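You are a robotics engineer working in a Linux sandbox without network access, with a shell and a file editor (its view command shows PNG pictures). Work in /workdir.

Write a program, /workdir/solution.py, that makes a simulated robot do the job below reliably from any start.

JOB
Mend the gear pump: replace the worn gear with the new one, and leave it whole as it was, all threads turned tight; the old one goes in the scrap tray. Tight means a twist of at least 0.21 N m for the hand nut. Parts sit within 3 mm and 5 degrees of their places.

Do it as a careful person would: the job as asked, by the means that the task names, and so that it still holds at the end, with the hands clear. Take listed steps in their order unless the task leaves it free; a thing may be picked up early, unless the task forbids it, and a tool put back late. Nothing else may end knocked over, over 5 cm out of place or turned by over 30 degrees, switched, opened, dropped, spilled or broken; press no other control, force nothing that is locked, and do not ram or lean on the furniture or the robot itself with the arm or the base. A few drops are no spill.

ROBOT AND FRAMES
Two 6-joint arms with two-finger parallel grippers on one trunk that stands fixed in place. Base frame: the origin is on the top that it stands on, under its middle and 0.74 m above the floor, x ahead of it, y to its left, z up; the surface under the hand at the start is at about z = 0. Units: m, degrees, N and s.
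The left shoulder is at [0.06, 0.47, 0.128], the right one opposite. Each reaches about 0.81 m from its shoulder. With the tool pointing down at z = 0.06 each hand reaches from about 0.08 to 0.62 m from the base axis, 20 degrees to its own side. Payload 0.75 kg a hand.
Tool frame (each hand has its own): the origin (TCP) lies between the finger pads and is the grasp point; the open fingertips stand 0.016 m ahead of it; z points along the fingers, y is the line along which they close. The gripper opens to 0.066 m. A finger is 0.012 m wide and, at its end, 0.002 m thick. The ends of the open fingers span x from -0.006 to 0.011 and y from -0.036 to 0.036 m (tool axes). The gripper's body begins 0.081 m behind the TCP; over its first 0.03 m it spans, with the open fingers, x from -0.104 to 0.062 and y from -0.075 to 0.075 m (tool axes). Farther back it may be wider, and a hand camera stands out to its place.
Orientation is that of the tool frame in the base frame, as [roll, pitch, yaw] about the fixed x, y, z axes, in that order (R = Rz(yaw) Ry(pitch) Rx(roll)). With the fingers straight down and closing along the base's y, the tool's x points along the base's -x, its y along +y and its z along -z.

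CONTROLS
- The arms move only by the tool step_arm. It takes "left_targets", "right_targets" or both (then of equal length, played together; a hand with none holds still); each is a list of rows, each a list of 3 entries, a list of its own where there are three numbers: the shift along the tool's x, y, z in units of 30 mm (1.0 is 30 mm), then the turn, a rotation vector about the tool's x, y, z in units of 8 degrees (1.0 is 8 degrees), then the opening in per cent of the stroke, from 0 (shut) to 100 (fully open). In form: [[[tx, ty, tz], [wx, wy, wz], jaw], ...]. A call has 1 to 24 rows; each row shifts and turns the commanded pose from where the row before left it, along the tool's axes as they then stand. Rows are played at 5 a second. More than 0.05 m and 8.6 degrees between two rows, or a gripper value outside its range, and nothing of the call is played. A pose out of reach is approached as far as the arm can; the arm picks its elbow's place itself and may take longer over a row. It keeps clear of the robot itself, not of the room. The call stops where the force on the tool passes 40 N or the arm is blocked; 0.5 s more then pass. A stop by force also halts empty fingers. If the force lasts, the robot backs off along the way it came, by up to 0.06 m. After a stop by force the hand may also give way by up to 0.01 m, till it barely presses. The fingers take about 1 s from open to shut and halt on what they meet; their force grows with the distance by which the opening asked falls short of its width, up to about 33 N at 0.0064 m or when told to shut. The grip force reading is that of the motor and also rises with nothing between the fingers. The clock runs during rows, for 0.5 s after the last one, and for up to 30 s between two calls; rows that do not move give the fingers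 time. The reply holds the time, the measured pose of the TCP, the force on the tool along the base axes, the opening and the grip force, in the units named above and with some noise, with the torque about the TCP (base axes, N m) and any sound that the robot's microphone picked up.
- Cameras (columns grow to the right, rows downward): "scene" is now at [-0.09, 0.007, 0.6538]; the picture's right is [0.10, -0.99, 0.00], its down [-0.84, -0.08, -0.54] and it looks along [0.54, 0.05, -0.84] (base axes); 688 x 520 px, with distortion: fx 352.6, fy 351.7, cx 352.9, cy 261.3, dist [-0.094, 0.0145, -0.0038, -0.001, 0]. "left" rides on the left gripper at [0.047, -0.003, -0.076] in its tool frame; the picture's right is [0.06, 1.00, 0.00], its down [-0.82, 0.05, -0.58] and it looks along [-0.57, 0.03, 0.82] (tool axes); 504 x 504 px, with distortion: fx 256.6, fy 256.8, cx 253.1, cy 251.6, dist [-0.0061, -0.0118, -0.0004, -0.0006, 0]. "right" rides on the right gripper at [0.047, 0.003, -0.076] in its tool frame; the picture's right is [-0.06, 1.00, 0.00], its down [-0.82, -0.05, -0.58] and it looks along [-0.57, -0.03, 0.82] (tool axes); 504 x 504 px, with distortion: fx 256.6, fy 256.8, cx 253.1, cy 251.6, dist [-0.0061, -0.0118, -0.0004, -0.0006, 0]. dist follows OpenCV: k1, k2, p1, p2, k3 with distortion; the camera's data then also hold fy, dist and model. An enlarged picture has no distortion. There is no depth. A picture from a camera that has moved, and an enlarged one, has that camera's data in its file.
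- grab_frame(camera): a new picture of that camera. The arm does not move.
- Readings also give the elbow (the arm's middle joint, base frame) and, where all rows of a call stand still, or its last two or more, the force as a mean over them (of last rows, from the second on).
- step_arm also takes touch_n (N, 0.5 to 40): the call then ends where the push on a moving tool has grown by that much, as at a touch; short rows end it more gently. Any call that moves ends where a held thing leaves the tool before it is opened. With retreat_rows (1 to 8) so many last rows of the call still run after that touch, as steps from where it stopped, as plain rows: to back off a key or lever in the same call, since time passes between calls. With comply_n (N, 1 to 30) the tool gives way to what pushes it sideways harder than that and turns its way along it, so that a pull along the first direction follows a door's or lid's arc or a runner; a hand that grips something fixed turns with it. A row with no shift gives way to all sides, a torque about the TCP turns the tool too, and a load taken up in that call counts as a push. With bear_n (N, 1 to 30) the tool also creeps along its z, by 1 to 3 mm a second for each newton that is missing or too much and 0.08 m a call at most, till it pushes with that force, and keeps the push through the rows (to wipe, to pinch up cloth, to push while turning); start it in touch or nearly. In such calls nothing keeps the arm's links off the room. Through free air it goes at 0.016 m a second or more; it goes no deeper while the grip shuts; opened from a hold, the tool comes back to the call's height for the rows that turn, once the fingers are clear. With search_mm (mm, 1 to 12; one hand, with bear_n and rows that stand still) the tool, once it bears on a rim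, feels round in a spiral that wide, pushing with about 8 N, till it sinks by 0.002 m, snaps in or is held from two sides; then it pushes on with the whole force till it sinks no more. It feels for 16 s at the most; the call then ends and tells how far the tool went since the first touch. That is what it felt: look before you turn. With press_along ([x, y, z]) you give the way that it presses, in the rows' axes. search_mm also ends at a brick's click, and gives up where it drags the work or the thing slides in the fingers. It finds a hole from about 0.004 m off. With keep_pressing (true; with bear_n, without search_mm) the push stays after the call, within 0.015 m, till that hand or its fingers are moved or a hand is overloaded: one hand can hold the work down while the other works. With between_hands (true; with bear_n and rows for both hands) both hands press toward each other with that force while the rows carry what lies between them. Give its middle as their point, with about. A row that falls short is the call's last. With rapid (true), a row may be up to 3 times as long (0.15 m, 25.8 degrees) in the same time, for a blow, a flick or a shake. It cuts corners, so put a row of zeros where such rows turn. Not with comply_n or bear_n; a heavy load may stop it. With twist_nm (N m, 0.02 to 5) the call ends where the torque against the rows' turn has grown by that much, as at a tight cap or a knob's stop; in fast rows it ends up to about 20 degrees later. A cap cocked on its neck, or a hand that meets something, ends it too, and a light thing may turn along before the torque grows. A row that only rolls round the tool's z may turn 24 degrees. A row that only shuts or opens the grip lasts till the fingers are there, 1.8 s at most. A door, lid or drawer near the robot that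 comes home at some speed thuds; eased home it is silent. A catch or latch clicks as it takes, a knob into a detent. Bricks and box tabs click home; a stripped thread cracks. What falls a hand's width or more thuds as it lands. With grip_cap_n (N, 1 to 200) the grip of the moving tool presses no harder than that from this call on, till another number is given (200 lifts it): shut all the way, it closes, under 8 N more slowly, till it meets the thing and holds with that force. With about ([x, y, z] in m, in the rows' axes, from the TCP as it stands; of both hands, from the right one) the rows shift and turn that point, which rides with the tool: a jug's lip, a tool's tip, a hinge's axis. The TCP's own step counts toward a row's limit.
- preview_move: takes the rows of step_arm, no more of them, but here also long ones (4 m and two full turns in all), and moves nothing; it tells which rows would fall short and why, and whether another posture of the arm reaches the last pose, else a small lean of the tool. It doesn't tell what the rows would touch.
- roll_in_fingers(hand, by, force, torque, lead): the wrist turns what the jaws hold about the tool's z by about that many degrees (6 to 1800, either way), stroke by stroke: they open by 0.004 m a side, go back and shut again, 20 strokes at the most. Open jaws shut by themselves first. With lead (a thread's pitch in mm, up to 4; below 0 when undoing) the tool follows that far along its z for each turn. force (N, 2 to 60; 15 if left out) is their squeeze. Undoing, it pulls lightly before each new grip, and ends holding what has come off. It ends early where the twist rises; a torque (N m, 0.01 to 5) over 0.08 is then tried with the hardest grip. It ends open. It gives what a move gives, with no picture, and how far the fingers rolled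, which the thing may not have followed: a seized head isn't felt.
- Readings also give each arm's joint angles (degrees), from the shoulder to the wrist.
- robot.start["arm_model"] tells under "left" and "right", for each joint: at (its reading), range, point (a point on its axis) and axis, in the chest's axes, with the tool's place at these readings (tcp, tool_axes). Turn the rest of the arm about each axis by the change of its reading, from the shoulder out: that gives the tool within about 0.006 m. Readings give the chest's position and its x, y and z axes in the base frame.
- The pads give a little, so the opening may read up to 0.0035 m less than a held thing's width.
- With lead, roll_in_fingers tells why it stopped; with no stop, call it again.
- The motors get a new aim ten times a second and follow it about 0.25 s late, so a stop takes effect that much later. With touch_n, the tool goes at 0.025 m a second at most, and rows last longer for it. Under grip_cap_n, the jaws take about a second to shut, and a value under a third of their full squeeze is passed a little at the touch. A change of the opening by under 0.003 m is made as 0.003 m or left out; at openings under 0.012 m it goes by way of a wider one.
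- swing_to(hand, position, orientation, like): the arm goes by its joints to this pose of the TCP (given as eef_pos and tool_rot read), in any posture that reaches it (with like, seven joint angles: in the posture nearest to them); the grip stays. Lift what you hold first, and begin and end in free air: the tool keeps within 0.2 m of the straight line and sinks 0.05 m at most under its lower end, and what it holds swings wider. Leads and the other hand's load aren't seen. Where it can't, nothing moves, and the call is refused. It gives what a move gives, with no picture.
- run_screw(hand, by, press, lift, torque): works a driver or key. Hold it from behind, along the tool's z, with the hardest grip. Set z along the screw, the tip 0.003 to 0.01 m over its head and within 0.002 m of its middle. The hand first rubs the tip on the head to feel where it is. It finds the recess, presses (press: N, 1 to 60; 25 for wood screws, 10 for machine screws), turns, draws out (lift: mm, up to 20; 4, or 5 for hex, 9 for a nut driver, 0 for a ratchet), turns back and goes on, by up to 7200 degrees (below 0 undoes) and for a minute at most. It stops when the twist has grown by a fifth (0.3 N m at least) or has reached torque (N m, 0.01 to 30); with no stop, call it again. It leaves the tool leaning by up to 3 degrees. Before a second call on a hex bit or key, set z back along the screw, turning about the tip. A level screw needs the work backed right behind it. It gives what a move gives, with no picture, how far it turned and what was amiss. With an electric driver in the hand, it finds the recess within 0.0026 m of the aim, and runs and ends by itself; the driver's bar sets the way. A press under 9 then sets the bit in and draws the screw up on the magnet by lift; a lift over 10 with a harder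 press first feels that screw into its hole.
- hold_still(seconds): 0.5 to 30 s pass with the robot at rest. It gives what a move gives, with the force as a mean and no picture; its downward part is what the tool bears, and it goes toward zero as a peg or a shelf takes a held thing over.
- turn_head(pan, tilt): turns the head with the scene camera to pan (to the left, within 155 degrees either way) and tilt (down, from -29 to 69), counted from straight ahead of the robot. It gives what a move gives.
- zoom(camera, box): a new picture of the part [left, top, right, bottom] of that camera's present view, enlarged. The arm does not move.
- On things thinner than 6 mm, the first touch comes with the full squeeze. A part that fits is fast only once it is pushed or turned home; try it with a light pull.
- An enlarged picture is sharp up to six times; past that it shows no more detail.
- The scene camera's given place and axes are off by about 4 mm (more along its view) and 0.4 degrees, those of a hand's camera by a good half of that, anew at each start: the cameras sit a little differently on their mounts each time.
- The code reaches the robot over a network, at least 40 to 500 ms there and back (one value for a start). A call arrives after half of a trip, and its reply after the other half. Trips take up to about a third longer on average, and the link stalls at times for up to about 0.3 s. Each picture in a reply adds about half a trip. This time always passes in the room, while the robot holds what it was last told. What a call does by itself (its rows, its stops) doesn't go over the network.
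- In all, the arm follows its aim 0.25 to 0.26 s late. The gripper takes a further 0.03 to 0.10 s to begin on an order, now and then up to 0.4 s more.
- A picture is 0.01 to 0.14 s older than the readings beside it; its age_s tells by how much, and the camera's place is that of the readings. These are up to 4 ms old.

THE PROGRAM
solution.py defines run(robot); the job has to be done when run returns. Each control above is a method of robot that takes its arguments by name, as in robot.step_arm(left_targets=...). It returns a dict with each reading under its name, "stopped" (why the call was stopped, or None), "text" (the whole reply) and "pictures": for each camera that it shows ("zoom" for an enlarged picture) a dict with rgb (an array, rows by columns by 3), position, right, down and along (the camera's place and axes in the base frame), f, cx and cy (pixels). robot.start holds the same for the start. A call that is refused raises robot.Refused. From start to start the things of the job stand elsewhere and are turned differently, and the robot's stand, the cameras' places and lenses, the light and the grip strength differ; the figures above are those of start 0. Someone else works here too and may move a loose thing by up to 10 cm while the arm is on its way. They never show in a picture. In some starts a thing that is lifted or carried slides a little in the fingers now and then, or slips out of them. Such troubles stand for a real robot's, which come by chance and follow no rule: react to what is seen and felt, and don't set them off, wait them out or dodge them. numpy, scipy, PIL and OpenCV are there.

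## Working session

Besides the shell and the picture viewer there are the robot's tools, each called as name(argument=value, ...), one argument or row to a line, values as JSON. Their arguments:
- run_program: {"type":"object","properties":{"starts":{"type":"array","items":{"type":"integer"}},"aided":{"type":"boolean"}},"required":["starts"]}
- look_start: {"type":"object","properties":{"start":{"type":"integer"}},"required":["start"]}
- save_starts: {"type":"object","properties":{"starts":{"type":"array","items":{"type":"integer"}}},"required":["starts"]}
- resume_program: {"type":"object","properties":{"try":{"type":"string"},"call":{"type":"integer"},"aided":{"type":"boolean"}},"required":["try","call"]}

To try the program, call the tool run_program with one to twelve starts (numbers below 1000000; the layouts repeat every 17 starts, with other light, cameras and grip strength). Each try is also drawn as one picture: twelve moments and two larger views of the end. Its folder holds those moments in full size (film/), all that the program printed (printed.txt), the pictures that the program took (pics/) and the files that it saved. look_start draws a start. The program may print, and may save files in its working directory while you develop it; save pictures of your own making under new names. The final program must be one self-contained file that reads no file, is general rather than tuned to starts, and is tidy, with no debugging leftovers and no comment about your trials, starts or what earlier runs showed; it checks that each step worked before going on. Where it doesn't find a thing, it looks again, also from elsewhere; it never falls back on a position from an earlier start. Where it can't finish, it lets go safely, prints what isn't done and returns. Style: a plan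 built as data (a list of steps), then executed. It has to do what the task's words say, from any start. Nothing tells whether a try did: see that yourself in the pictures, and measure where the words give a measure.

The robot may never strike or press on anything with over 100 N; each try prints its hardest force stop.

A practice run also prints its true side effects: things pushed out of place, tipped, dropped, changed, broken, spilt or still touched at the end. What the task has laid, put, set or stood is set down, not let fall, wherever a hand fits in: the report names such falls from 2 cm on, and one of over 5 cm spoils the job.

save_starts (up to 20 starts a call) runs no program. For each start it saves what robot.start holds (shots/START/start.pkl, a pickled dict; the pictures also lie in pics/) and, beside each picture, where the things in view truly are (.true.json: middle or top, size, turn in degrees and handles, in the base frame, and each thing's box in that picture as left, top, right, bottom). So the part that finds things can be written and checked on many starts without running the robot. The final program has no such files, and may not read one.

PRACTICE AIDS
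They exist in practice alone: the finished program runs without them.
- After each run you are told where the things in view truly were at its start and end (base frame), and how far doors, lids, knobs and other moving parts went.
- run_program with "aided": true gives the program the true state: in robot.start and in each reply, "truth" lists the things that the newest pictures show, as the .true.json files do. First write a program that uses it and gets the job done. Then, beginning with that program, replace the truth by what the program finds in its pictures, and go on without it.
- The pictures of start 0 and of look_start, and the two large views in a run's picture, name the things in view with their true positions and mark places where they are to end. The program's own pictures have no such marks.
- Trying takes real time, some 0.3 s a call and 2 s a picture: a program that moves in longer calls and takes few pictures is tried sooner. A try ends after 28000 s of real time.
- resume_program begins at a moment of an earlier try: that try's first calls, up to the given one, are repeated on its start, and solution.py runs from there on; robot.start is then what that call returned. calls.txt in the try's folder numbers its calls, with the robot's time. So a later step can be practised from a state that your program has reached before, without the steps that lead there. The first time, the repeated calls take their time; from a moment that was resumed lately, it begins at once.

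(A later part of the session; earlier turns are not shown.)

```bash
cd /workdir && sed -n 990,1420p solution.py
```

```text
        point = self.centre if tilt > 60 * DEG else apply(self.pose, [0, 0, self.hold[1] + 7 * MM])
        tools = []
        for azimuth in YAWS if tilt > 165 * DEG else [np.arctan2(self.pose[1, 2], self.pose[0, 2])]:
            for yaw, lean in leans + [(yaw, 0) for yaw in YAWS]:
                tool = level(point, azimuth) @ turn(y=lean) @ downward((0, 0, TIP - 7 * MM), yaw) @ shift(x=-4 * MM)
                tips = apply(tool, finger_points(self.jaw))[:, 2].min()
                tools.append(shift(z=max(floor + 3 * MM - tips, 0)) @ tool)
        return tools

    def side_grasps(self):
        """Grasps of a plate that may be near an end, with one finger close by its side: fit only to slide it."""
        play = (STROKE - self.width) / 2 - 2 * MM
        return [self.grasp(self.pose, yaw_of(self.pose) + yaw) @ shift(x, y)
                for yaw in (0, np.pi) for x in (PLATE_END, -PLATE_END, 0) for y in (0, play, -play)]

    def footprint(self):
        """Points under it and under the open fingers round it, in its own frame."""
        if self.fallen:
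            return np.vstack([lifted(cylinder(size, (0, 0)).rim[0][::4], 0) for size in (20, 40, 60)])
        rim = lifted(self.shape[0].rim[0][::4], 0)
        fingers = [(x, side * (self.jaw / 2 + 9 * MM), 0) for x in (-8 * MM, 8 * MM) for side in (1, -1)]
        return np.vstack([rim, rim * [1, 0, 1], fingers])


def loose_things():
    def nut(x):
        return Thing(NUT, BLACK, 0.029, 0, (0, 9 * MM), 28.4 * MM, 0.4, STUD_TOP - 0.075,
                     rests=(0, 18, 90, 106), home=shift(x * MM, 0, 0.075))

    def plate(shape, colour, width, weight, z):
        return Thing(shape, colour, 0.06, np.pi, (3.5 * MM, 2 * MM), width * MM, weight, STUD_TOP - z, home=shift(z=z))

    def gear(colour):
        return Thing(GEAR, colour, 0.036, 36 * DEG, (3.5 * MM, 35.5 * MM), 12 * MM, 1.2, 25 * MM, rests=(0, 50, 90))

    return {'left nut': nut(STUDS[0]), 'right nut': nut(STUDS[1]),
            'cover': plate(COVER, STEEL, 53.8, 4.3, 0.066),
            'bearing plate': plate(BEARING_PLATE, BRONZE, 50.8, 4.5, 0.056),
            'wear plate': plate(WEAR_PLATE, WHITE, 47.9, 0.6, 0.048),
            'drive gear': gear(STEEL), 'worn gear': gear(BROWN), 'new gear': gear(BRASS),
            'tray': Thing(TRAY, RED, 0.11, np.pi, (0, 40 * MM), 12 * MM)}


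# ----------------------------------------------------------------------------
# The bench: what is known of the things, and the ways to look for them
# ----------------------------------------------------------------------------

EASY_YAW = 75 * DEG  # here the gripper's long back points away from the leaflet
OPEN_AIR = np.array([0.23, 0.27])  # here the hand can turn all round without meeting the robot
LEAFLET_LEAN = 0.3


class Bench:
    def __init__(self, robot, arm):
        self.robot, self.arm = robot, arm
        self.eye = HandCamera(robot, arm)
        self.scene = View(robot.start['pictures']['scene'])
        self.things = loose_things()
        self.pump = None
        self.leaflet_gap = None  # over the area: how far it is to the foot of the leaflet
        self.bare = None  # over the area: where there was nothing but the mat at the last overview
        self.ever_bare = np.zeros(AREA.shape[:2], bool)  # the same at any overview: nothing fixed stands there
        self.held = None
        self.grip = None  # the held thing's pose in the tool's frame

    def solids(self, *but):
        """The shape and pose of all that is known."""
        if self.held:
            self.held.pose = self.arm.pose @ self.grip
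        known = [(thing.shape, thing.pose) for thing in self.things.values() if thing not in but]
        return [(shape, pose) for shape, pose in known + [(PUMP, self.pump)] * (PUMP not in but) if pose is not None]

    def alike(self, thing):
        """The other known things of its colour."""
        return [other for other in self.things.values()
                if other.colour is thing.colour and other is not thing and other.pose is not None]

    def hiding(self, view, but):
        return [(shape, inv(view.pose) @ pose) for shape, pose in self.solids(but)]

    def relief(self, but):
        """How high the floor is over the area: the mat, or the top of what a thing can lie on."""
        heights = np.zeros(AREA.shape[:2])
        for shape, pose in self.solids(but, self.held, *(thing for thing in self.things.values() if thing.topples)):
            for solid in shape:
                corners = corners_of([solid], pose)
                top = TRAY_FLOOR if shape is TRAY else corners[:, 2].max()
                heights = np.maximum(heights, top * covered(corners))
        return heights

    def room_for(self, tool, jaw, but):
        """How far the hand, coming down, stays from all that is known, and its body from all that may be there."""
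        robot = [(ROBOT_POST, np.eye(4)), (ARM_FOOT, shift(*self.arm.pivots[0, :2]))]
        body = apply(tool, HAND_BODY)
        hand = np.vstack([body] + [apply(shift(z=z * MM) @ tool, finger_points(jaw)) for z in (0, 12, 24, 36)])
        leaflet = value_at(self.leaflet_gap, hand) + LEAFLET_LEAN * hand[:, 2] - 10 * MM
        below = body[:, 2] - np.where(value_at(self.bare, body), 10 * MM, 35 * MM)
        return min(clearance(hand, self.solids(but, self.held) + robot), leaflet.min(), below.min())

    def grips(self, thing):
        return self.arm.holding if thing.fallen else abs(self.arm.opening - thing.width) < 3.5 * MM

    def in_pump(self, thing):
        """Whether the thing is on its studs or in its pocket, or right over them."""
        return (thing.home is not None and thing.pose is not None
                and norm((self.pump @ thing.home - thing.pose)[:2, 3]) < 6 * MM)

    def raised(self, thing):
        return (thing.pose - self.pump @ thing.home)[2, 3]

    def is_seated(self, thing):
        """Whether the thing rests in its place; a nut, on its thread."""
        return (self.in_pump(thing) and tilt_of(thing.pose) < 4 * DEG
                and self.raised(thing) < (THREAD + 3.5 * MM if thing.shape is NUT else 2.5 * MM))

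    def is_aside(self, thing):
        under = corners_of(thing.shape, thing.pose) * [1, 1, 0]
        return clearance(under, [(PUMP[:1], self.pump)]) > 0

    def is_in_tray(self, thing):
        tray = self.things['tray']
        return tray.pose is not None and (np.abs(apply(inv(tray.pose), thing.centre)[:2]) < tray.shape[0].core).all()

    def is_hemmed_in(self, thing):
        """Whether it is a plate on the mat that, as seen or as felt, is harder to take at its middle than at an end."""
        if not thing.is_plate or thing.pose[2, 3] > 8 * MM:
            return False
        failed = [np.abs(apply(inv(thing.pose) @ tool, [0, 0, TIP])) for tool in thing.shunned]
        at_middle, at_ends = (sum(norm(tips - [x, 0, 0]) < 15 * MM for tips in failed) for x in (0, PLATE_END))
        cramped = self.room_round(thing, thing.pose) < 2 * MM
        return at_middle - at_ends > (-1 if cramped else 1)

    def room_round(self, plate, pose):
        return max(self.room_for(plate.grasp(pose, yaw_of(pose) + yaw), STROKE, plate) for yaw in (0, np.pi))

    def way_out(self, plate):
        """The slide over the mat that gives a hemmed-in plate room, as the hand now grips it."""
        others, tool, inland = self.solids(plate), self.arm.pose, depth_in(self.ever_bare)

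        def worth(slide):
            steps = [shift(*slide[:3, 3] * part) for part in np.linspace(0.2, 1, 5)]
            passing = min(min(clearance(corners_of(plate.shape, step @ plate.pose), others),
                              self.room_for(step @ tool, STROKE, plate)) for step in steps)
            pose = slide @ plate.pose
            rooms = self.room_round(plate, pose), value_at(inland, apply(pose, plate.footprint())).min()
            return 5 * min(passing, 3 * MM) + np.minimum(rooms, 10 * MM) @ [1, 0.5] - 0.05 * norm(slide[:3, 3])

        return max((shift(*apply(turn(z=yaw), [length * MM, 0, 0])) for length in (20, 35, 55, 80)
                    for yaw in yaw_of(plate.pose) + YAWS[::2]), key=worth)

    def travel(self, tool):
        """Takes the tool there, with what it holds higher than the pump, and round any cramped place."""
        arm, here = self.arm, self.arm.pose
        spin = arm.angles[5] - arm.aim(tool)[1][5]
        if norm((tool - here)[:2, 3]) < 12 * MM and abs(spin) < 20 * DEG:
            return arm.travel(tool, 0)
        lowest = apply(here, [0, 0, TIP])[2]
        if self.held:
            lowest = min(lowest, corners_of(self.held.shape, here @ self.grip)[:, 2].min())
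        height = STUD_TOP + 18 * MM + here[2, 3] - lowest
        start, end = (shift(z=max(height - pose[2, 3], 0)) @ pose for pose in (here, tool))
        way = [pose for part in np.linspace(0.1, 0.9, 9)
               for pose in (start @ turn(z=spin * part), shift(*(start - end)[:3, 3] * part) @ end)]
        if min(self.room_for(pose, arm.opening, None) for pose in way) < 5 * MM:
            swing = arm.bearing(OPEN_AIR) - arm.bearing(here[:2, 3])
            arm.travel(downward((*OPEN_AIR, start[2, 3]), yaw_of(here) + swing), height)
        arm.travel(tool, height)

    def yaw_at_pump(self, thing):
        """Where the camera's side goes: outward at a nut, to see past the cover, and inward at a gear."""
        return yaw_of(self.pump) + np.pi * (thing.home[0, 3] * (1 if thing.shape is GEAR else -1) > 0)

    def best_grasp(self, thing, tools):
        """The best of these poses of the tool on a thing, by room for the hand and ease for the wrist."""
        yaw = self.yaw_at_pump(thing) if self.in_pump(thing) else EASY_YAW

        def cost(tool):
            room = min(self.room_for(tool, thing.jaw_at(tool), thing), 10 * MM) / MM
            axis = thing.pose[:3, 2] @ tool[:3, :3] if thing.fallen else [0, 0, -1]
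            askew = np.arccos(np.clip(-axis[2], -1, 1)) / (5 * DEG) + 10 * abs(axis[1])
            failures = sum((np.abs(to_twist(inv(tool) @ other)) < 3 * [0.03] + 3 * [35 * DEG]).all()
                           for other in thing.shunned)
            return (wrap(yaw_of(tool) - yaw) / (90 * DEG)) ** 2 + askew + 12 * failures - 3 * room

        for tool in sorted(tools, key=cost):
            if self.arm.reaches(tool):
                return tool
        raise Trouble('a thing is out of reach')

    # Pictures of the whole area

    def face_the_work(self):
        way = np.r_[AREA.mean((0, 1)), 0] - self.scene.pose[:3, 3]
        self.robot.turn_head(pan=np.arctan2(way[1], way[0]) / DEG, tilt=np.arctan2(-way[2], norm(way[:2])) / DEG)
        self.scene = View(self.robot.grab_frame(camera='scene')['pictures']['scene'])
        self.scene.mat = mat_tint(self.scene)
        paper = ndimage.binary_closing(PAPER.likeness(tints_over(self.scene, 0)) > 0.4, iterations=2)
        labels = ndimage.label(paper)[0]
        sheet = labels == np.bincount(labels[paper], minlength=2)[1:].argmax() + 1
        sheet = covered(AREA[sheet]) if sheet.sum() > 1200 else AREA[..., 0] > AREA[..., 0].max() - CELL
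        self.leaflet_gap = ndimage.distance_transform_edt(~sheet) * CELL - depth_in(sheet)

    def look_down(self, at):
        """The scene camera's picture, enlarged on these points."""
        box = box_around(self.scene, at, 0, 1 / 6)
        return View(self.robot.zoom(camera='scene', box=box)['pictures']['zoom'], self.scene.mat)

    def overview(self):
        """A picture of the whole area. A place is bare if the mat shows at it and through the air above it."""
        view = self.look_down(lifted(AREA[15:-45:20, 30:-20:20].reshape(-1, 2), 0))
        self.bare = np.all([ndimage.median_filter(MAT.likeness(tints_over(view, z * MM)), 3) > 0.25
                            for z in (0, 14, 28)], 0)
        self.ever_bare |= self.bare
        return view

    def lookouts(self, near):
        """Pictures of the area from one place after another."""
        yield self.overview()
        for aside in [(0, 0), (0.07, 0.1), (0.07, -0.1), (-0.1, -0.1), (0, 0.18)]:
            tool = downward((*near + aside, 0.22), np.pi / 2)
            if self.arm.reaches(tool) and value_at(self.leaflet_gap, tool[None, :3, 3])[0] > 0.06:
                self.travel(tool)
                view = self.eye.look()
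                view.mat = mat_tint(view)
                yield view
                yield self.overview()

    def spots_on(self, bare, thing):
        """The bare places and turns that have room for a thing and the fingers, nearest to the pump first."""
        room = depth_in(bare)
        stride = 7 if thing.fallen else 2
        places = AREA[::stride, ::stride].reshape(-1, 2)
        places = places[(norm(places - self.arm.pivots[0, :2]) > 0.2) & (value_at(self.leaflet_gap, places) > 0.05)]
        yaws = np.arange(-60, 300, 30) if thing.fallen else np.array([90, 60, 120, 30, 150] if thing.is_plate else [90])
        inland = np.minimum(value_at(depth_in(covered(AREA[self.bare])), places), norm(places) - 0.06)
        behind, across = places[:, 0] > self.pump[0, 3] + 0.03, places[:, 1] < 0.05
        distance = norm(places - self.pump[:2, 3]) + 3 * np.maximum(0.15 - inland, 0) + 0.1 * behind + 0.3 * across
        options = []
        for yaw in yaws * DEG:
            least = value_at(room, places[:, None] + apply(turn(z=yaw), thing.footprint())[:, :2]).min(1)
            cost = distance - 15 * np.minimum(least, 20 * MM) + 0.02 * abs(yaw - np.pi / 2)
            options += [(cost[n], *places[n], yaw) for n in np.flatnonzero(least > 5 * MM)]
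        return [((x, y, 0), yaw) for _, x, y, yaw in sorted(options)]

    def spot_for(self, bare, thing, grip):
        """The best pose on a bare place that the hand can give a thing with this grip, as upright as may be."""
        back = -inv(grip)[:2, 2]
        spin = np.pi - np.arctan2(back[1], back[0]) if thing.fallen else 0
        spots = self.spots_on(bare, thing)
        for tilt in np.array(thing.rests if thing.fallen else [0]) * DEG:
            for place, yaw in spots:
                pose = thing.resting(place, yaw, tilt, spin)
                tool = pose @ inv(grip)
                if apply(tool, HAND_BODY)[:, 2].min() < 18 * MM:
                    break
                if self.room_for(tool, thing.jaw + 8 * MM, thing) > 8 * MM and self.arm.reaches(tool):
                    return pose

    def free_spot(self):
        """A pose on the mat for the held thing, which leaves room for the plates that are still to come off."""
        self.overview()
        bare = self.bare.copy()
        for shape, pose in self.solids(self.held):
            bare &= ~covered(corners_of(shape, pose))
        plates = [thing for thing in self.things.values() if thing.is_plate and self.in_pump(thing)]
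        spare = bare.copy()
        for plate in [] if self.held.is_plate else plates:
            spot = self.spot_for(spare, plate, inv(plate.grasp(np.eye(4), 0)))
            if spot is not None:
                spare &= ~covered(apply(spot, plate.footprint()))
        for places in (spare, bare):
            spot = self.spot_for(places, self.held, self.grip)
            if spot is not None:
                return spot
        raise Trouble('there is no free place on the mat')

    # The pump

    def whole_pump(self):
        stack = [Prism(113.5, 53.5, 10, (66, 75)), Prism(113.5, 48, 10, (48, 66), shows=''),
                 Prism(42, 22, 3, (75, 87), shows='')]
        return PUMP + stack + [cylinder(28.6, (75, 92.3), (x, 0)) for x in STUDS]

    def pump_in(self, view):
        """The closed pump's pose, going by its two nuts; None if this picture does not show it."""
        shape, fits = self.whole_pump(), []
        nuts = [place for place, _ in patches(view, BLACK, 0.029, 0.087)[:20]]
        for one, other in combinations(nuts, 2):
            way = (one - other) * np.sign(one[1] - other[1] or 1)
            if abs(norm(way) - (STUDS[0] - STUDS[1]) * MM) < 9 * MM:
                guess = level((*(one + other) / 2, 0), np.arctan2(way[1], way[0]))
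                fits.append(find_shape(view, shape, [guess @ turn(z=k * DEG) for k in (0, -3, 3)], 8 * MM,
                                       spread(8, 0.1, 0.3, 4), reaches=(3, 2, 1.5, 1.5)))
        best = max(fits, key=lambda fit: fit.support * (fit.count > 100), default=None)
        if best and best.support > 0.7 and best.count > 100:
            pose = view.pose @ best.pose
            return level((*pose[:2, 3], 0), yaw_of(pose))

    def first_bearings(self):
        """Looks at the closed pump from above. Tells whether it was there."""
        view = self.eye.look()
        self.eye.mat = mat_tint(view)
        guesses = [self.pump @ turn(z=k * DEG) for k in range(-9, 10, 3)]
        fit = find_shape(view, self.whole_pump(), guesses, 0.04, spread(20, 20, 5, 5),
                         reaches=(8, 8, 5, 5, 3, 2, 1.5))
        if fit.support > 0.8:
            self.eye.adopt(view, self.pump, fit)
        return fit.support > 0.8

    def take_bearings(self):
        """Corrects the arm's readings by a picture of the pump, if enough of it shows."""
        view = self.eye.look(corners_of(PUMP, self.pump))
        doubt, others = self.eye.doubt(self.pump), self.hiding(view, PUMP)
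        fit = fit_edges(view, PUMP, inv(view.pose) @ self.pump, doubt, others)
        if fit.support < 0.75:
            fit = find_shape(view, PUMP, [self.pump], 10 * MM, 4 * doubt, others)
        if fit.support > 0.75 and fit.count > 12:
            self.eye.adopt(view, self.pump, fit)

    # Single things

    def surroundings(self, thing, poses, slack):
        """Points round a thing that is within slack of one of these poses."""
        corners = np.vstack([corners_of(thing.shape, pose)[::4] for pose in poses])
        return np.vstack([corners + [x, y, 0] for x in (slack, -slack) for y in (slack, -slack)])

    def tints_on(self, view, thing, pose):
        """The colours that a picture has where the face of this thing's body would be."""
        body = thing.shape[0]
        face = lifted(body.rim[0] * 0.62, thing.middle + (body.top - thing.middle) * pose[2, 2])
        tints = view.tints(view.pixels_of(apply(pose, face))[None])[0]
        return tints[np.isfinite(tints[:, 0])]

    def accept(self, view, thing, fit, by_shape=1.0):
        """Notes the thing's pose if this fit shows it, and not its twin. Over by_shape, any colour will do."""
        pose = view.pose @ fit.pose
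        tints = self.tints_on(view, thing, pose)
        coloured = len(tints) > 5 and np.percentile(thing.colour.likeness(tints), 70) > 0.3
        twins = [other for shape, other in self.solids(thing) if shape is thing.shape]
        found = (fit.support > (thing.proof if coloured else by_shape) and fit.count > 25
                 and all(norm((twin - pose)[:3, 3]) > 15 * MM for twin in twins))
        if found:
            thing.pose = thing.facing(pose, yaw_of(thing.pose)) if thing.is_plate and thing.pose is not None else pose
        return found

    def recognise(self, thing, guesses, slack, doubt):
        """Looks for the thing within slack of these poses, through the hand's camera."""
        view = self.eye.look(self.surroundings(thing, guesses, slack))
        fit = find_shape(view, thing.shape, guesses, slack, doubt, self.hiding(view, thing), glare=0.7)
        return self.accept(view, thing, fit, by_shape=thing.proof if thing.fallen else 0.85)

    def outlines_at(self, view, thing, place):
        """The likeliest ways, going by its colour, in which the thing lies at about this place."""
        rough = next(best_outlines(view, thing.shape, thing.colour, thing.restings(place)[::2], thing.size * 0.6))
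        place = *apply(rough, [0, 0, thing.middle])[:2], place[2]
        return islice(best_outlines(view, thing.shape, thing.colour, thing.restings(place), thing.size * 0.3), 30)

    def identify(self, view, thing, guesses):
        """Looks in a picture for the thing, lying roughly in one of these ways. A nut or gear must show whole."""
        others, (body, *ends), fits = self.hiding(view, thing), thing.shape, []

        def share(fit):
            return fit.count / len(edges_in(view, thing.shape, fit.pose, ())[0]) if thing.topples else fit.support

        def ends_shown(pose):
            return fit_edges(view, ends, pose, spread(0.3, 0.3, 0.3, 0.3), others + [([body], pose)],
                             reaches=(2, 1.5)).evidence

        for guess in guesses:
            fits.append(find_shape(view, thing.shape, thing.turned(guess), thing.size / 5, spread(6, 6, 6, 8), others,
                                   glare=0.7, reaches=(8, 8, 5, 5, 3, 2, 1.5)))
            if share(fits[-1]) > thing.proof + 0.07:
                break
        fit = max(fits, key=share)
        if thing.topples:
            flipped = fit.pose @ shift(z=thing.middle) @ turn(x=np.pi) @ shift(z=-thing.middle)
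            fit = fit_edges(view, thing.shape, max(fit.pose, flipped, key=ends_shown), spread(1, 1, 2, 2), others,
                            glare=0.7, reaches=(3, 2, 1.5))
        return share(fit) > thing.proof + 0.02 and self.accept(view, thing, fit)

    def seen_in_pump(self, thing):
        """Measures how far a thing stands over its home; the hand is above it."""
        self.take_bearings()
        home = self.pump @ thing.home
        for heights in ([np.clip(self.raised(thing), 0, thing.entry)], np.arange(0, thing.entry + 3 * MM, 3 * MM)):
            guesses = [shift(z=z) @ home for z in heights]
            if thing.shape is GEAR:
                guesses = [pose for guess in guesses for pose in thing.turned(guess)]
            if self.recognise(thing, guesses, 2 * MM, spread(0.5, 3, 1.5, 3)):
                return True
        return False

    def seen_near(self, thing, guesses, slack):
        return self.recognise(thing, guesses, slack, spread(slack / MM, 4, 3 if thing.fallen else 1.5, 5))

    def seen_again(self, thing):
        return self.in_pump(thing) and self.seen_in_pump(thing) or self.seen_near(thing, [thing.pose], 8 * MM)

    def hover_over(self, thing, pose):
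        """Takes the hand to where its camera has a good view of a thing that stands so. Gives the grasp below."""
        if not self.held:
            self.arm.jaw = thing.jaw
        rise = thing.height - thing.hold[1] + (0.11 if self.held or thing.shape is TRAY else 0.04)
        tool = self.best_grasp(thing, thing.grasps_from_above(pose))
        self.travel(max((shift(z=rise + more) @ tool for more in np.arange(10) * 10 * MM),
                        key=lambda tool: min(self.room_for(tool, STROKE, thing), 10 * MM)))
        return tool

    def unexplained(self, view, thing, near):
        """The places, each on its floor, of the patches in a picture that may be the thing; the likeliest first."""
        eye, relief, found = view.pose[:3, 3], self.relief(thing), []
        height = thing.shape[0].top * 0.7
        floors = np.arange(STUD_TOP, 0, -2 * MM)
        alike = [(other.shape, other.pose) for other in self.alike(thing)]
        for place, strength in patches(view, thing.colour, thing.size, height):
            ray = eye + np.outer((floors + height - eye[2]) / (height - eye[2]), np.r_[place, height] - eye)
            landed = value_at(relief, ray) > floors - 2 * MM
            for point in ray[landed & ~np.r_[False, landed[:-1]]]:
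                if clearance(point[None], alike) > 3 * MM:
                    found.append((strength / (1 + (norm(point[:2] - near) / 0.15) ** 2), *point[:2]))
        places = np.array(sorted(found, reverse=True)).reshape(-1, 3)[:, 1:]
        places = places[(value_at(self.leaflet_gap, places) > 10 * MM) & (norm(places - near) < 0.32)]
        return [place for place in np.column_stack([places, value_at(relief, places)])
                if self.arm.reaches(downward(place + [0, 0, 0.06], EASY_YAW))]

    def take_stock(self):
        """Notes the pump's parts, and where the scene camera shows what else the hand must keep clear of."""
        for thing in self.things.values():
            thing.pose = None if thing.home is None else self.pump @ thing.home
        for thing in self.things['tray'], self.things['new gear']:
            for place in self.unexplained(self.overview(), thing, self.pump[:2, 3])[:4]:
```

```bash
cd /workdir && sed -n 1420,1770p solution.py
```

```text
            for place in self.unexplained(self.overview(), thing, self.pump[:2, 3])[:4]:
                view = self.look_down(self.surroundings(thing, thing.turned(thing.resting(place)), 20 * MM))
                if self.identify(view, thing, self.outlines_at(view, thing, place)):
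                    break

    def revisit(self, thing):
        """Looks for the thing where it was last seen, or under where it was last held."""
        if self.in_pump(thing):
            self.hover_over(thing, self.pump @ thing.home @ shift(z=min(self.raised(thing), thing.entry)))
            return self.seen_in_pump(thing)
        place = *thing.centre[:2], value_at(self.relief(thing), thing.centre[None])[0]
        upright = thing.resting(place, yaw_of(thing.pose))
        if thing.topples and tilt_of(thing.pose) > FALLEN:
            return self.inspect(thing, np.array(place))
        self.hover_over(thing, upright)
        return self.seen_near(thing, thing.turned(upright), 10 * MM + thing.size / 5)

    def inspect(self, thing, place):
        """Looks from above for the thing at about this place, however it lies."""
        if thing.home is not None and norm(place[:2] - (self.pump @ thing.home)[:2, 3]) < 25 * MM:
            before, thing.pose = thing.pose, self.pump @ thing.home
            if self.revisit(thing):
                return True
            view = self.eye.look(self.surroundings(thing, [thing.pose @ shift(z=thing.entry / 2)], 10 * MM))
            if self.identify(view, thing, thing.askew(thing.pose)):
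                return True
            thing.pose = before
        upright = thing.resting(place, yaw_of(self.pump))
        tool = self.hover_over(thing, upright)
        view = self.eye.look(self.surroundings(thing, thing.turned(upright), 25 * MM))
        found = any(self.identify(view, thing, self.outlines_at(view, thing, spot))
                    for spot in self.unexplained(view, thing, place[:2])[:2] + [place])
        thing.shunned += [] if found else [tool]
        return found

    def search(self, thing):
        near, tried = (self.pump if thing.pose is None else thing.pose)[:2, 3], []
        for view in self.lookouts(near):
            places = self.unexplained(view, thing, near)
            for place in islice((new for new in places if all(norm(new - old) > 10 * MM for old in tried)), 3):
                tried.append(place)
                if self.inspect(thing, place):
                    return True
        return False

    def locate(self, thing):
        """Ends with the hand over the thing and its pose freshly measured."""
        if not (thing.pose is not None and self.revisit(thing) or self.search(thing)):
            for twin in self.alike(thing):
                twin.pose = twin.pose if self.in_pump(twin) else None
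            raise Trouble('a part is nowhere to be seen')
        thing.fallen = thing.topples and tilt_of(thing.pose) > FALLEN

    def measure_grip(self):
        """Measures how the held thing sits in the fingers. Tells whether it could."""
        thing = self.held
        if not self.arm.holding:
            raise Trouble('the fingers hold nothing')
        tool, pivot = self.arm.pose, shift(z=TIP - 4 * MM)
        slides = [tool @ pivot @ turn(y=pitch * DEG) @ shift(z=z * MM) @ inv(pivot) @ self.grip
                  for pitch in range(-28, 29, 7) for z in (-3, 0, 3, 6)]
        tries = [([tool @ self.grip], 3 * MM, spread(1.5, 1, 2 if thing.period else 0.2, 3)),
                 (slides, 10 * MM, spread(6, 2, 4, 3))]
        if thing.fallen:
            tries[0] = (thing.turned(tool @ self.grip), 5 * MM, spread(4, 4, 4, 5))
        found = self.grips(thing) and any(self.recognise(thing, *each) for each in tries)
        if found:
            self.grip = inv(self.arm.pose) @ thing.pose
        return found

    def check_grip(self):
        if not self.measure_grip():
            raise Trouble('the held part is not where it should be')


# ----------------------------------------------------------------------------
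# The work. Each step goes on from whatever state it finds, so it can be tried again.
# ----------------------------------------------------------------------------

SNUG, TIGHT = 0.15, 0.4  # N m as read, which includes the wrist's own friction
FREE_PULL = 19  # N: a nut that takes more to lift is still on its thread
OVER_BOSS = 86 * MM


class Fitter:
    def __init__(self, robot):
        self.arm = Arm(robot)
        self.bench = Bench(robot, self.arm)

    # Taking hold and letting go

    def reach_round(self, thing, grasps=Thing.grasps):
        """Brings the open fingers round a thing that has just been located."""
        arm, bench = self.arm, self.bench
        first = bench.best_grasp(thing, grasps(thing))
        thing.shunned.append(first)
        above = shift(z=thing.shape[0].top + 6 * MM if thing.is_plate else 30 * MM if thing.fallen else 20 * MM)
        arm.jaw = thing.jaw_at(first)
        if thing.fallen or abs(arm.aim(first)[2]) > 30 * DEG:
            bench.travel(shift(z=30 * MM) @ above @ first)
        arm.move(above @ first, touch_n=25)
        if not bench.seen_again(thing):
            raise Trouble('a part is no longer where it was')
        tool = min(grasps(thing), key=lambda tool: norm(to_twist(inv(first) @ tool)))
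        arm.settle(above @ tool, (1.5, 9, 2, 3), tries=2)
        arm.move(tool, 5 * MM, touch_n=25)
        arm.settle(tool, (0.8, 1.1, 0.8, 1.5), tries=2)

    def close_on(self, thing):
        """Gives the thing's pose in the tool's frame."""
        arm, bench = self.arm, self.bench
        grip = inv(arm.pose) @ (thing.pose if thing.is_plate else thing.facing(thing.pose, yaw_of(arm.pose)))
        arm.queue_rest()
        arm.queue_jaw(0)
        arm.play()
        if not bench.grips(thing):
            raise Trouble('the fingers did not close on the part')
        thing.shunned.clear()
        return grip

    def let_go(self, jaw):
        arm, bench = self.arm, self.bench
        bench.solids()
        bench.held, arm.load = None, 0.0
        arm.queue_rest()
        arm.queue_jaw(min(jaw, STROKE))
        arm.play()

    def slide_clear(self, plate):
        """Takes a hemmed-in plate wherever the fingers fit, and draws it over the mat to where there is room."""
        arm, bench = self.arm, self.bench
        self.reach_round(plate, Thing.side_grasps)
        grip = self.close_on(plate)
        grip[1, 3] = 0
        plate.pose = arm.pose @ grip
        arm.push(shift(z=MM) @ bench.way_out(plate) @ arm.pose, 4 * MM, touch_n=25)
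        plate.pose = arm.pose @ grip
        self.let_go(STROKE)
        arm.move(shift(z=50 * MM) @ arm.pose, 15 * MM)

    def lift(self):
        """Lifts the held thing clear of the pump or of its floor. A cocked plate would jam, so it is levelled first."""
        arm, bench, thing = self.arm, self.bench, self.bench.held
        arm.load = thing.weight
        bench.solids()
        if thing.is_plate and tilt_of(thing.pose) > 4 * DEG:
            high_end = shift(x=np.sign(thing.pose[2, 0]) * STUDS[0] * MM)
            flat = level((thing.pose @ high_end)[:3, 3], yaw_of(thing.pose)) @ inv(high_end)
            arm.push(flat @ inv(bench.grip), 2 * MM)
            bench.solids()
        if bench.in_pump(thing):
            rise = thing.entry + 12 * MM - bench.raised(thing)
            axis = (bench.pump @ thing.home - thing.pose)[:2, 3].clip(-MM, MM) / 2
            arm.push(shift(*axis, max(rise, 0)) @ arm.pose, 5 * MM)
        else:
            arm.push(shift(z=20 * MM) @ arm.pose, 7 * MM)

    def take(self, thing, unless):
        """Lifts the thing with a good grip, unless it already lies as it should. Tells whether it is held.

        A hemmed-in plate is first slid clear. What has fallen over, or sits badly in the fingers, is stood on the mat.
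        """
        bench = self.bench
        for attempt in range(4):
            if bench.held is not thing:
                bench.locate(thing)
                if unless(thing):
                    return False
                if attempt < 2 and bench.is_hemmed_in(thing):
                    self.slide_clear(thing)
                    continue
                self.reach_round(thing)
                bench.grip = (self.unscrew if thing.shape is NUT and bench.is_seated(thing) else self.close_on)(thing)
                bench.held = thing
            self.lift()
            if bench.measure_grip() and not thing.fallen:
                return True
            self.lay_down(bench.free_spot())
        raise Trouble('a part cannot be given a good grip')

    def lay_down(self, pose):
        """Sets the held thing down in this pose and rises over it."""
        arm, bench, thing = self.arm, self.bench, self.bench.held
        bench.travel(shift(z=28 * MM) @ pose @ inv(bench.grip))
        sure = bench.measure_grip()
        tool = pose @ inv(bench.grip)
        arm.move(shift(z=(12 if sure else 24) * MM) @ tool, 7 * MM)
        for _ in range(3):  # a joint's friction can pass for a touch
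            arm.push(shift(z=-12 * MM) @ tool, 2.5 * MM, touch_n=8)
            if (arm.pose - tool)[2, 3] < 5 * MM:
                break
        self.let_go(max(thing.jaw + 8 * MM, arm.opening + 12 * MM))
        arm.move(shift(z=thing.height - thing.hold[1] + 30 * MM) @ arm.pose, 15 * MM)

    def recover(self):
        """After a trouble: keeps a part that is still held, else opens the fingers and rises."""
        arm, thing = self.arm, self.bench.held
        arm.rows = []
        if not (thing and arm.holding):
            self.let_go(thing.jaw if thing else max(arm.opening + 6 * MM, arm.jaw))
            arm.push(shift(z=max(0.13 - arm.pose[2, 3], 0)) @ arm.pose, 15 * MM)

    # Nuts

    def regrip(self, nut, way):
        """Grips a nut anew, with the wrist wound back for a stroke that is clockwise if way is 1."""
        arm = self.arm
        nut.shunned.clear()
        place = *(self.bench.pump @ nut.home)[:2, 3], max(nut.pose[2, 3] + nut.hold[1], OVER_BOSS) + TIP
        arm.queue_rest(downward(place, yaw_of(arm.pose)))
        arm.queue_jaw(nut.jaw)
        arm.queue_roll(arm.angles[5] - way * WRIST_END)
        arm.play()
        arm.settle(downward(place, yaw_of(arm.pose)), (1.5, 1.5, 1, 8), tries=2)
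        arm.queue_rest()
        arm.queue_jaw(0)
        arm.queue(shift(z=-1.5 * MM * (way > 0)) @ arm.command)

    def turn_nut(self, nut, angle, pace=None, **options):
        """Turns the gripped nut clockwise and keeps count of its height."""
        arm, bench = self.arm, self.bench
        before = arm.angles[5]
        arm.queue_roll(angle, pace)
        arm.play(**options)
        if abs(arm.opening - nut.width) > 2 * MM:
            raise Trouble('the fingers are not squarely on the nut')
        height = bench.raised(nut) + (arm.angles[5] - before) / (2 * np.pi) * PITCH
        nut.pose = bench.pump @ nut.home @ shift(z=np.clip(height, 0, THREAD))

    def unscrew(self, nut):
        """Turns a nut between the open fingers until a light pull lifts it. Gives its pose in the tool's frame."""
        arm, bench = self.arm, self.bench
        for _ in range(11):
            self.regrip(nut, -1)
            self.turn_nut(nut, arm.angles[5] - WRIST_END)
            if bench.raised(nut) > THREAD - PITCH / 2:
                tool = arm.pose
                arm.push(shift(z=4.5 * MM) @ tool, 2 * MM)
                if (arm.pose - tool)[2, 3] > 2.2 * MM and arm.pull < FREE_PULL:
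                    return inv(tool) @ nut.facing(nut.pose, yaw_of(tool))
                arm.push(tool)
        raise Trouble('the nut does not come off')

    def tighten(self, nut):
        """Runs a nut down, and turns it in small steps once it resists, until it is tight."""
        arm = self.arm
        for _ in range(11):
            self.regrip(nut, 1)
            torques = [0.0]
            while arm.angles[5] > 10 * DEG - WRIST_END and len(torques) < 60:
                self.turn_nut(nut, (1 if torques[-1] > TIGHT else 2.5) * DEG)
                torques.append(arm.torque)
                if min(torques[-2:]) > TIGHT:
                    return
                if max(torques[-2:]) < SNUG:
                    pace = 15 * DEG if self.bench.raised(nut) < 3 * PITCH else None
                    self.turn_nut(nut, arm.angles[5] + WRIST_END, pace, twist_nm=SNUG)
        raise Trouble('the nut does not get tight')

    def screw_on(self, nut):
        arm, bench = self.arm, self.bench
        self.put_in(nut)
        self.reach_round(nut)
        self.tighten(nut)
        arm.queue_jaw(nut.jaw)
        arm.play()
        arm.move(shift(z=25 * MM) @ arm.pose, 15 * MM)
        if not bench.revisit(nut) or bench.raised(nut) > 3 * MM:
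            raise Trouble('the nut is not down on the cover')

    # The other steps

    def find_pump(self, _):
        arm, bench = self.arm, self.bench
        bench.face_the_work()
        for view in bench.lookouts(OPEN_AIR):
            bench.pump = bench.pump_in(view)
            if bench.pump is not None:
                bench.take_stock()
                arm.jaw = STROKE
                arm.travel(bench.pump @ downward((0, 0, 0.16), np.pi / 2), 0.2)
                if bench.eye.calibrate() and bench.first_bearings():
                    return
        raise Trouble('the pump is nowhere to be seen')

    def set_aside(self, thing):
        bench = self.bench
        if self.take(thing, unless=bench.is_aside):
            self.lay_down(bench.free_spot())
            bench.locate(thing)
            if not bench.is_aside(thing):
                raise Trouble('a part is still on the pump')

    def tell_gears(self, worn):
        """Finds out in which pocket the worn gear is: it is browner than the drive gear."""
        bench = self.bench
        drive, new = bench.things['drive gear'], bench.things['new gear']
        gears = [drive, worn]
        for yaw in (0, np.pi / 2):
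            for gear, x in zip(gears, POCKETS):
                gear.home = shift(x * MM, 0, 15.3 * MM)
                gear.pose = bench.pump @ gear.home
            bench.travel(bench.pump @ downward((0, 0, 0.125), yaw))
            if bench.seen_in_pump(worn) and bench.seen_in_pump(drive):
                view = bench.eye.look(corners_of(PUMP[1:2], bench.pump))
                browner = np.diff([np.median(bench.tints_on(view, gear, gear.pose)[:, 0]) for gear in gears])[0]
                if browner < 0:
                    drive.home, drive.pose, worn.home, worn.pose = worn.home, worn.pose, drive.home, drive.pose
                new.home = worn.home
                if abs(browner) > 0.1:
                    return
        raise Trouble('the gears cannot be told apart')

    def scrap(self, gear):
        bench, tray = self.bench, self.bench.things['tray']
        if self.take(gear, unless=bench.is_in_tray):
            bench.locate(tray)
            self.lay_down(gear.resting((*tray.pose[:2, 3], TRAY_FLOOR), yaw_of(gear.pose)))
            bench.locate(gear)
        bench.locate(tray)
        if not bench.is_in_tray(gear):
            raise Trouble('the gear is not in the tray')

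    def seat_for(self, thing, yaw):
        """The thing's pose in the pump that is turned nearest to yaw; a gear's meshes with the drive gear."""
        bench = self.bench
        seat = bench.pump @ thing.home
        if thing.shape is GEAR:
            seat = seat @ turn(z=thing.period / 2 - yaw_of(inv(bench.pump) @ bench.things['drive gear'].pose))
        return thing.facing(shift(z=THREAD * (thing.shape is NUT)) @ seat, yaw)

    def lower_to(self, pose):
        """Lowers the held thing to this pose. Tells whether it got there.

        After a stop the hand gives way upward even if the thing was home, so a gentler push follows.
        """
        arm, bench, thing = self.arm, self.bench, self.bench.held
        for beyond in (2 * MM, 0):
            played = arm.push(shift(z=-beyond) @ pose @ inv(bench.grip), 4 * MM, touch_n=22)
            bench.check_grip()
            if played or tilt_of(thing.pose) > 2 * DEG:
                break
        return (thing.pose - pose)[2, 3] < 2 * MM and tilt_of(thing.pose) < 4 * DEG

    def put_in(self, thing):
        arm, bench = self.arm, self.bench
        if not self.take(thing, unless=bench.is_seated):
            return
        home = bench.pump @ thing.home
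        seat = self.seat_for(thing, bench.yaw_at_pump(thing) + wrap(yaw_of(thing.pose) - yaw_of(arm.pose), np.pi))
        bench.travel(shift(z=STUD_TOP + 12 * MM - seat[2, 3]) @ seat @ inv(bench.grip))
```

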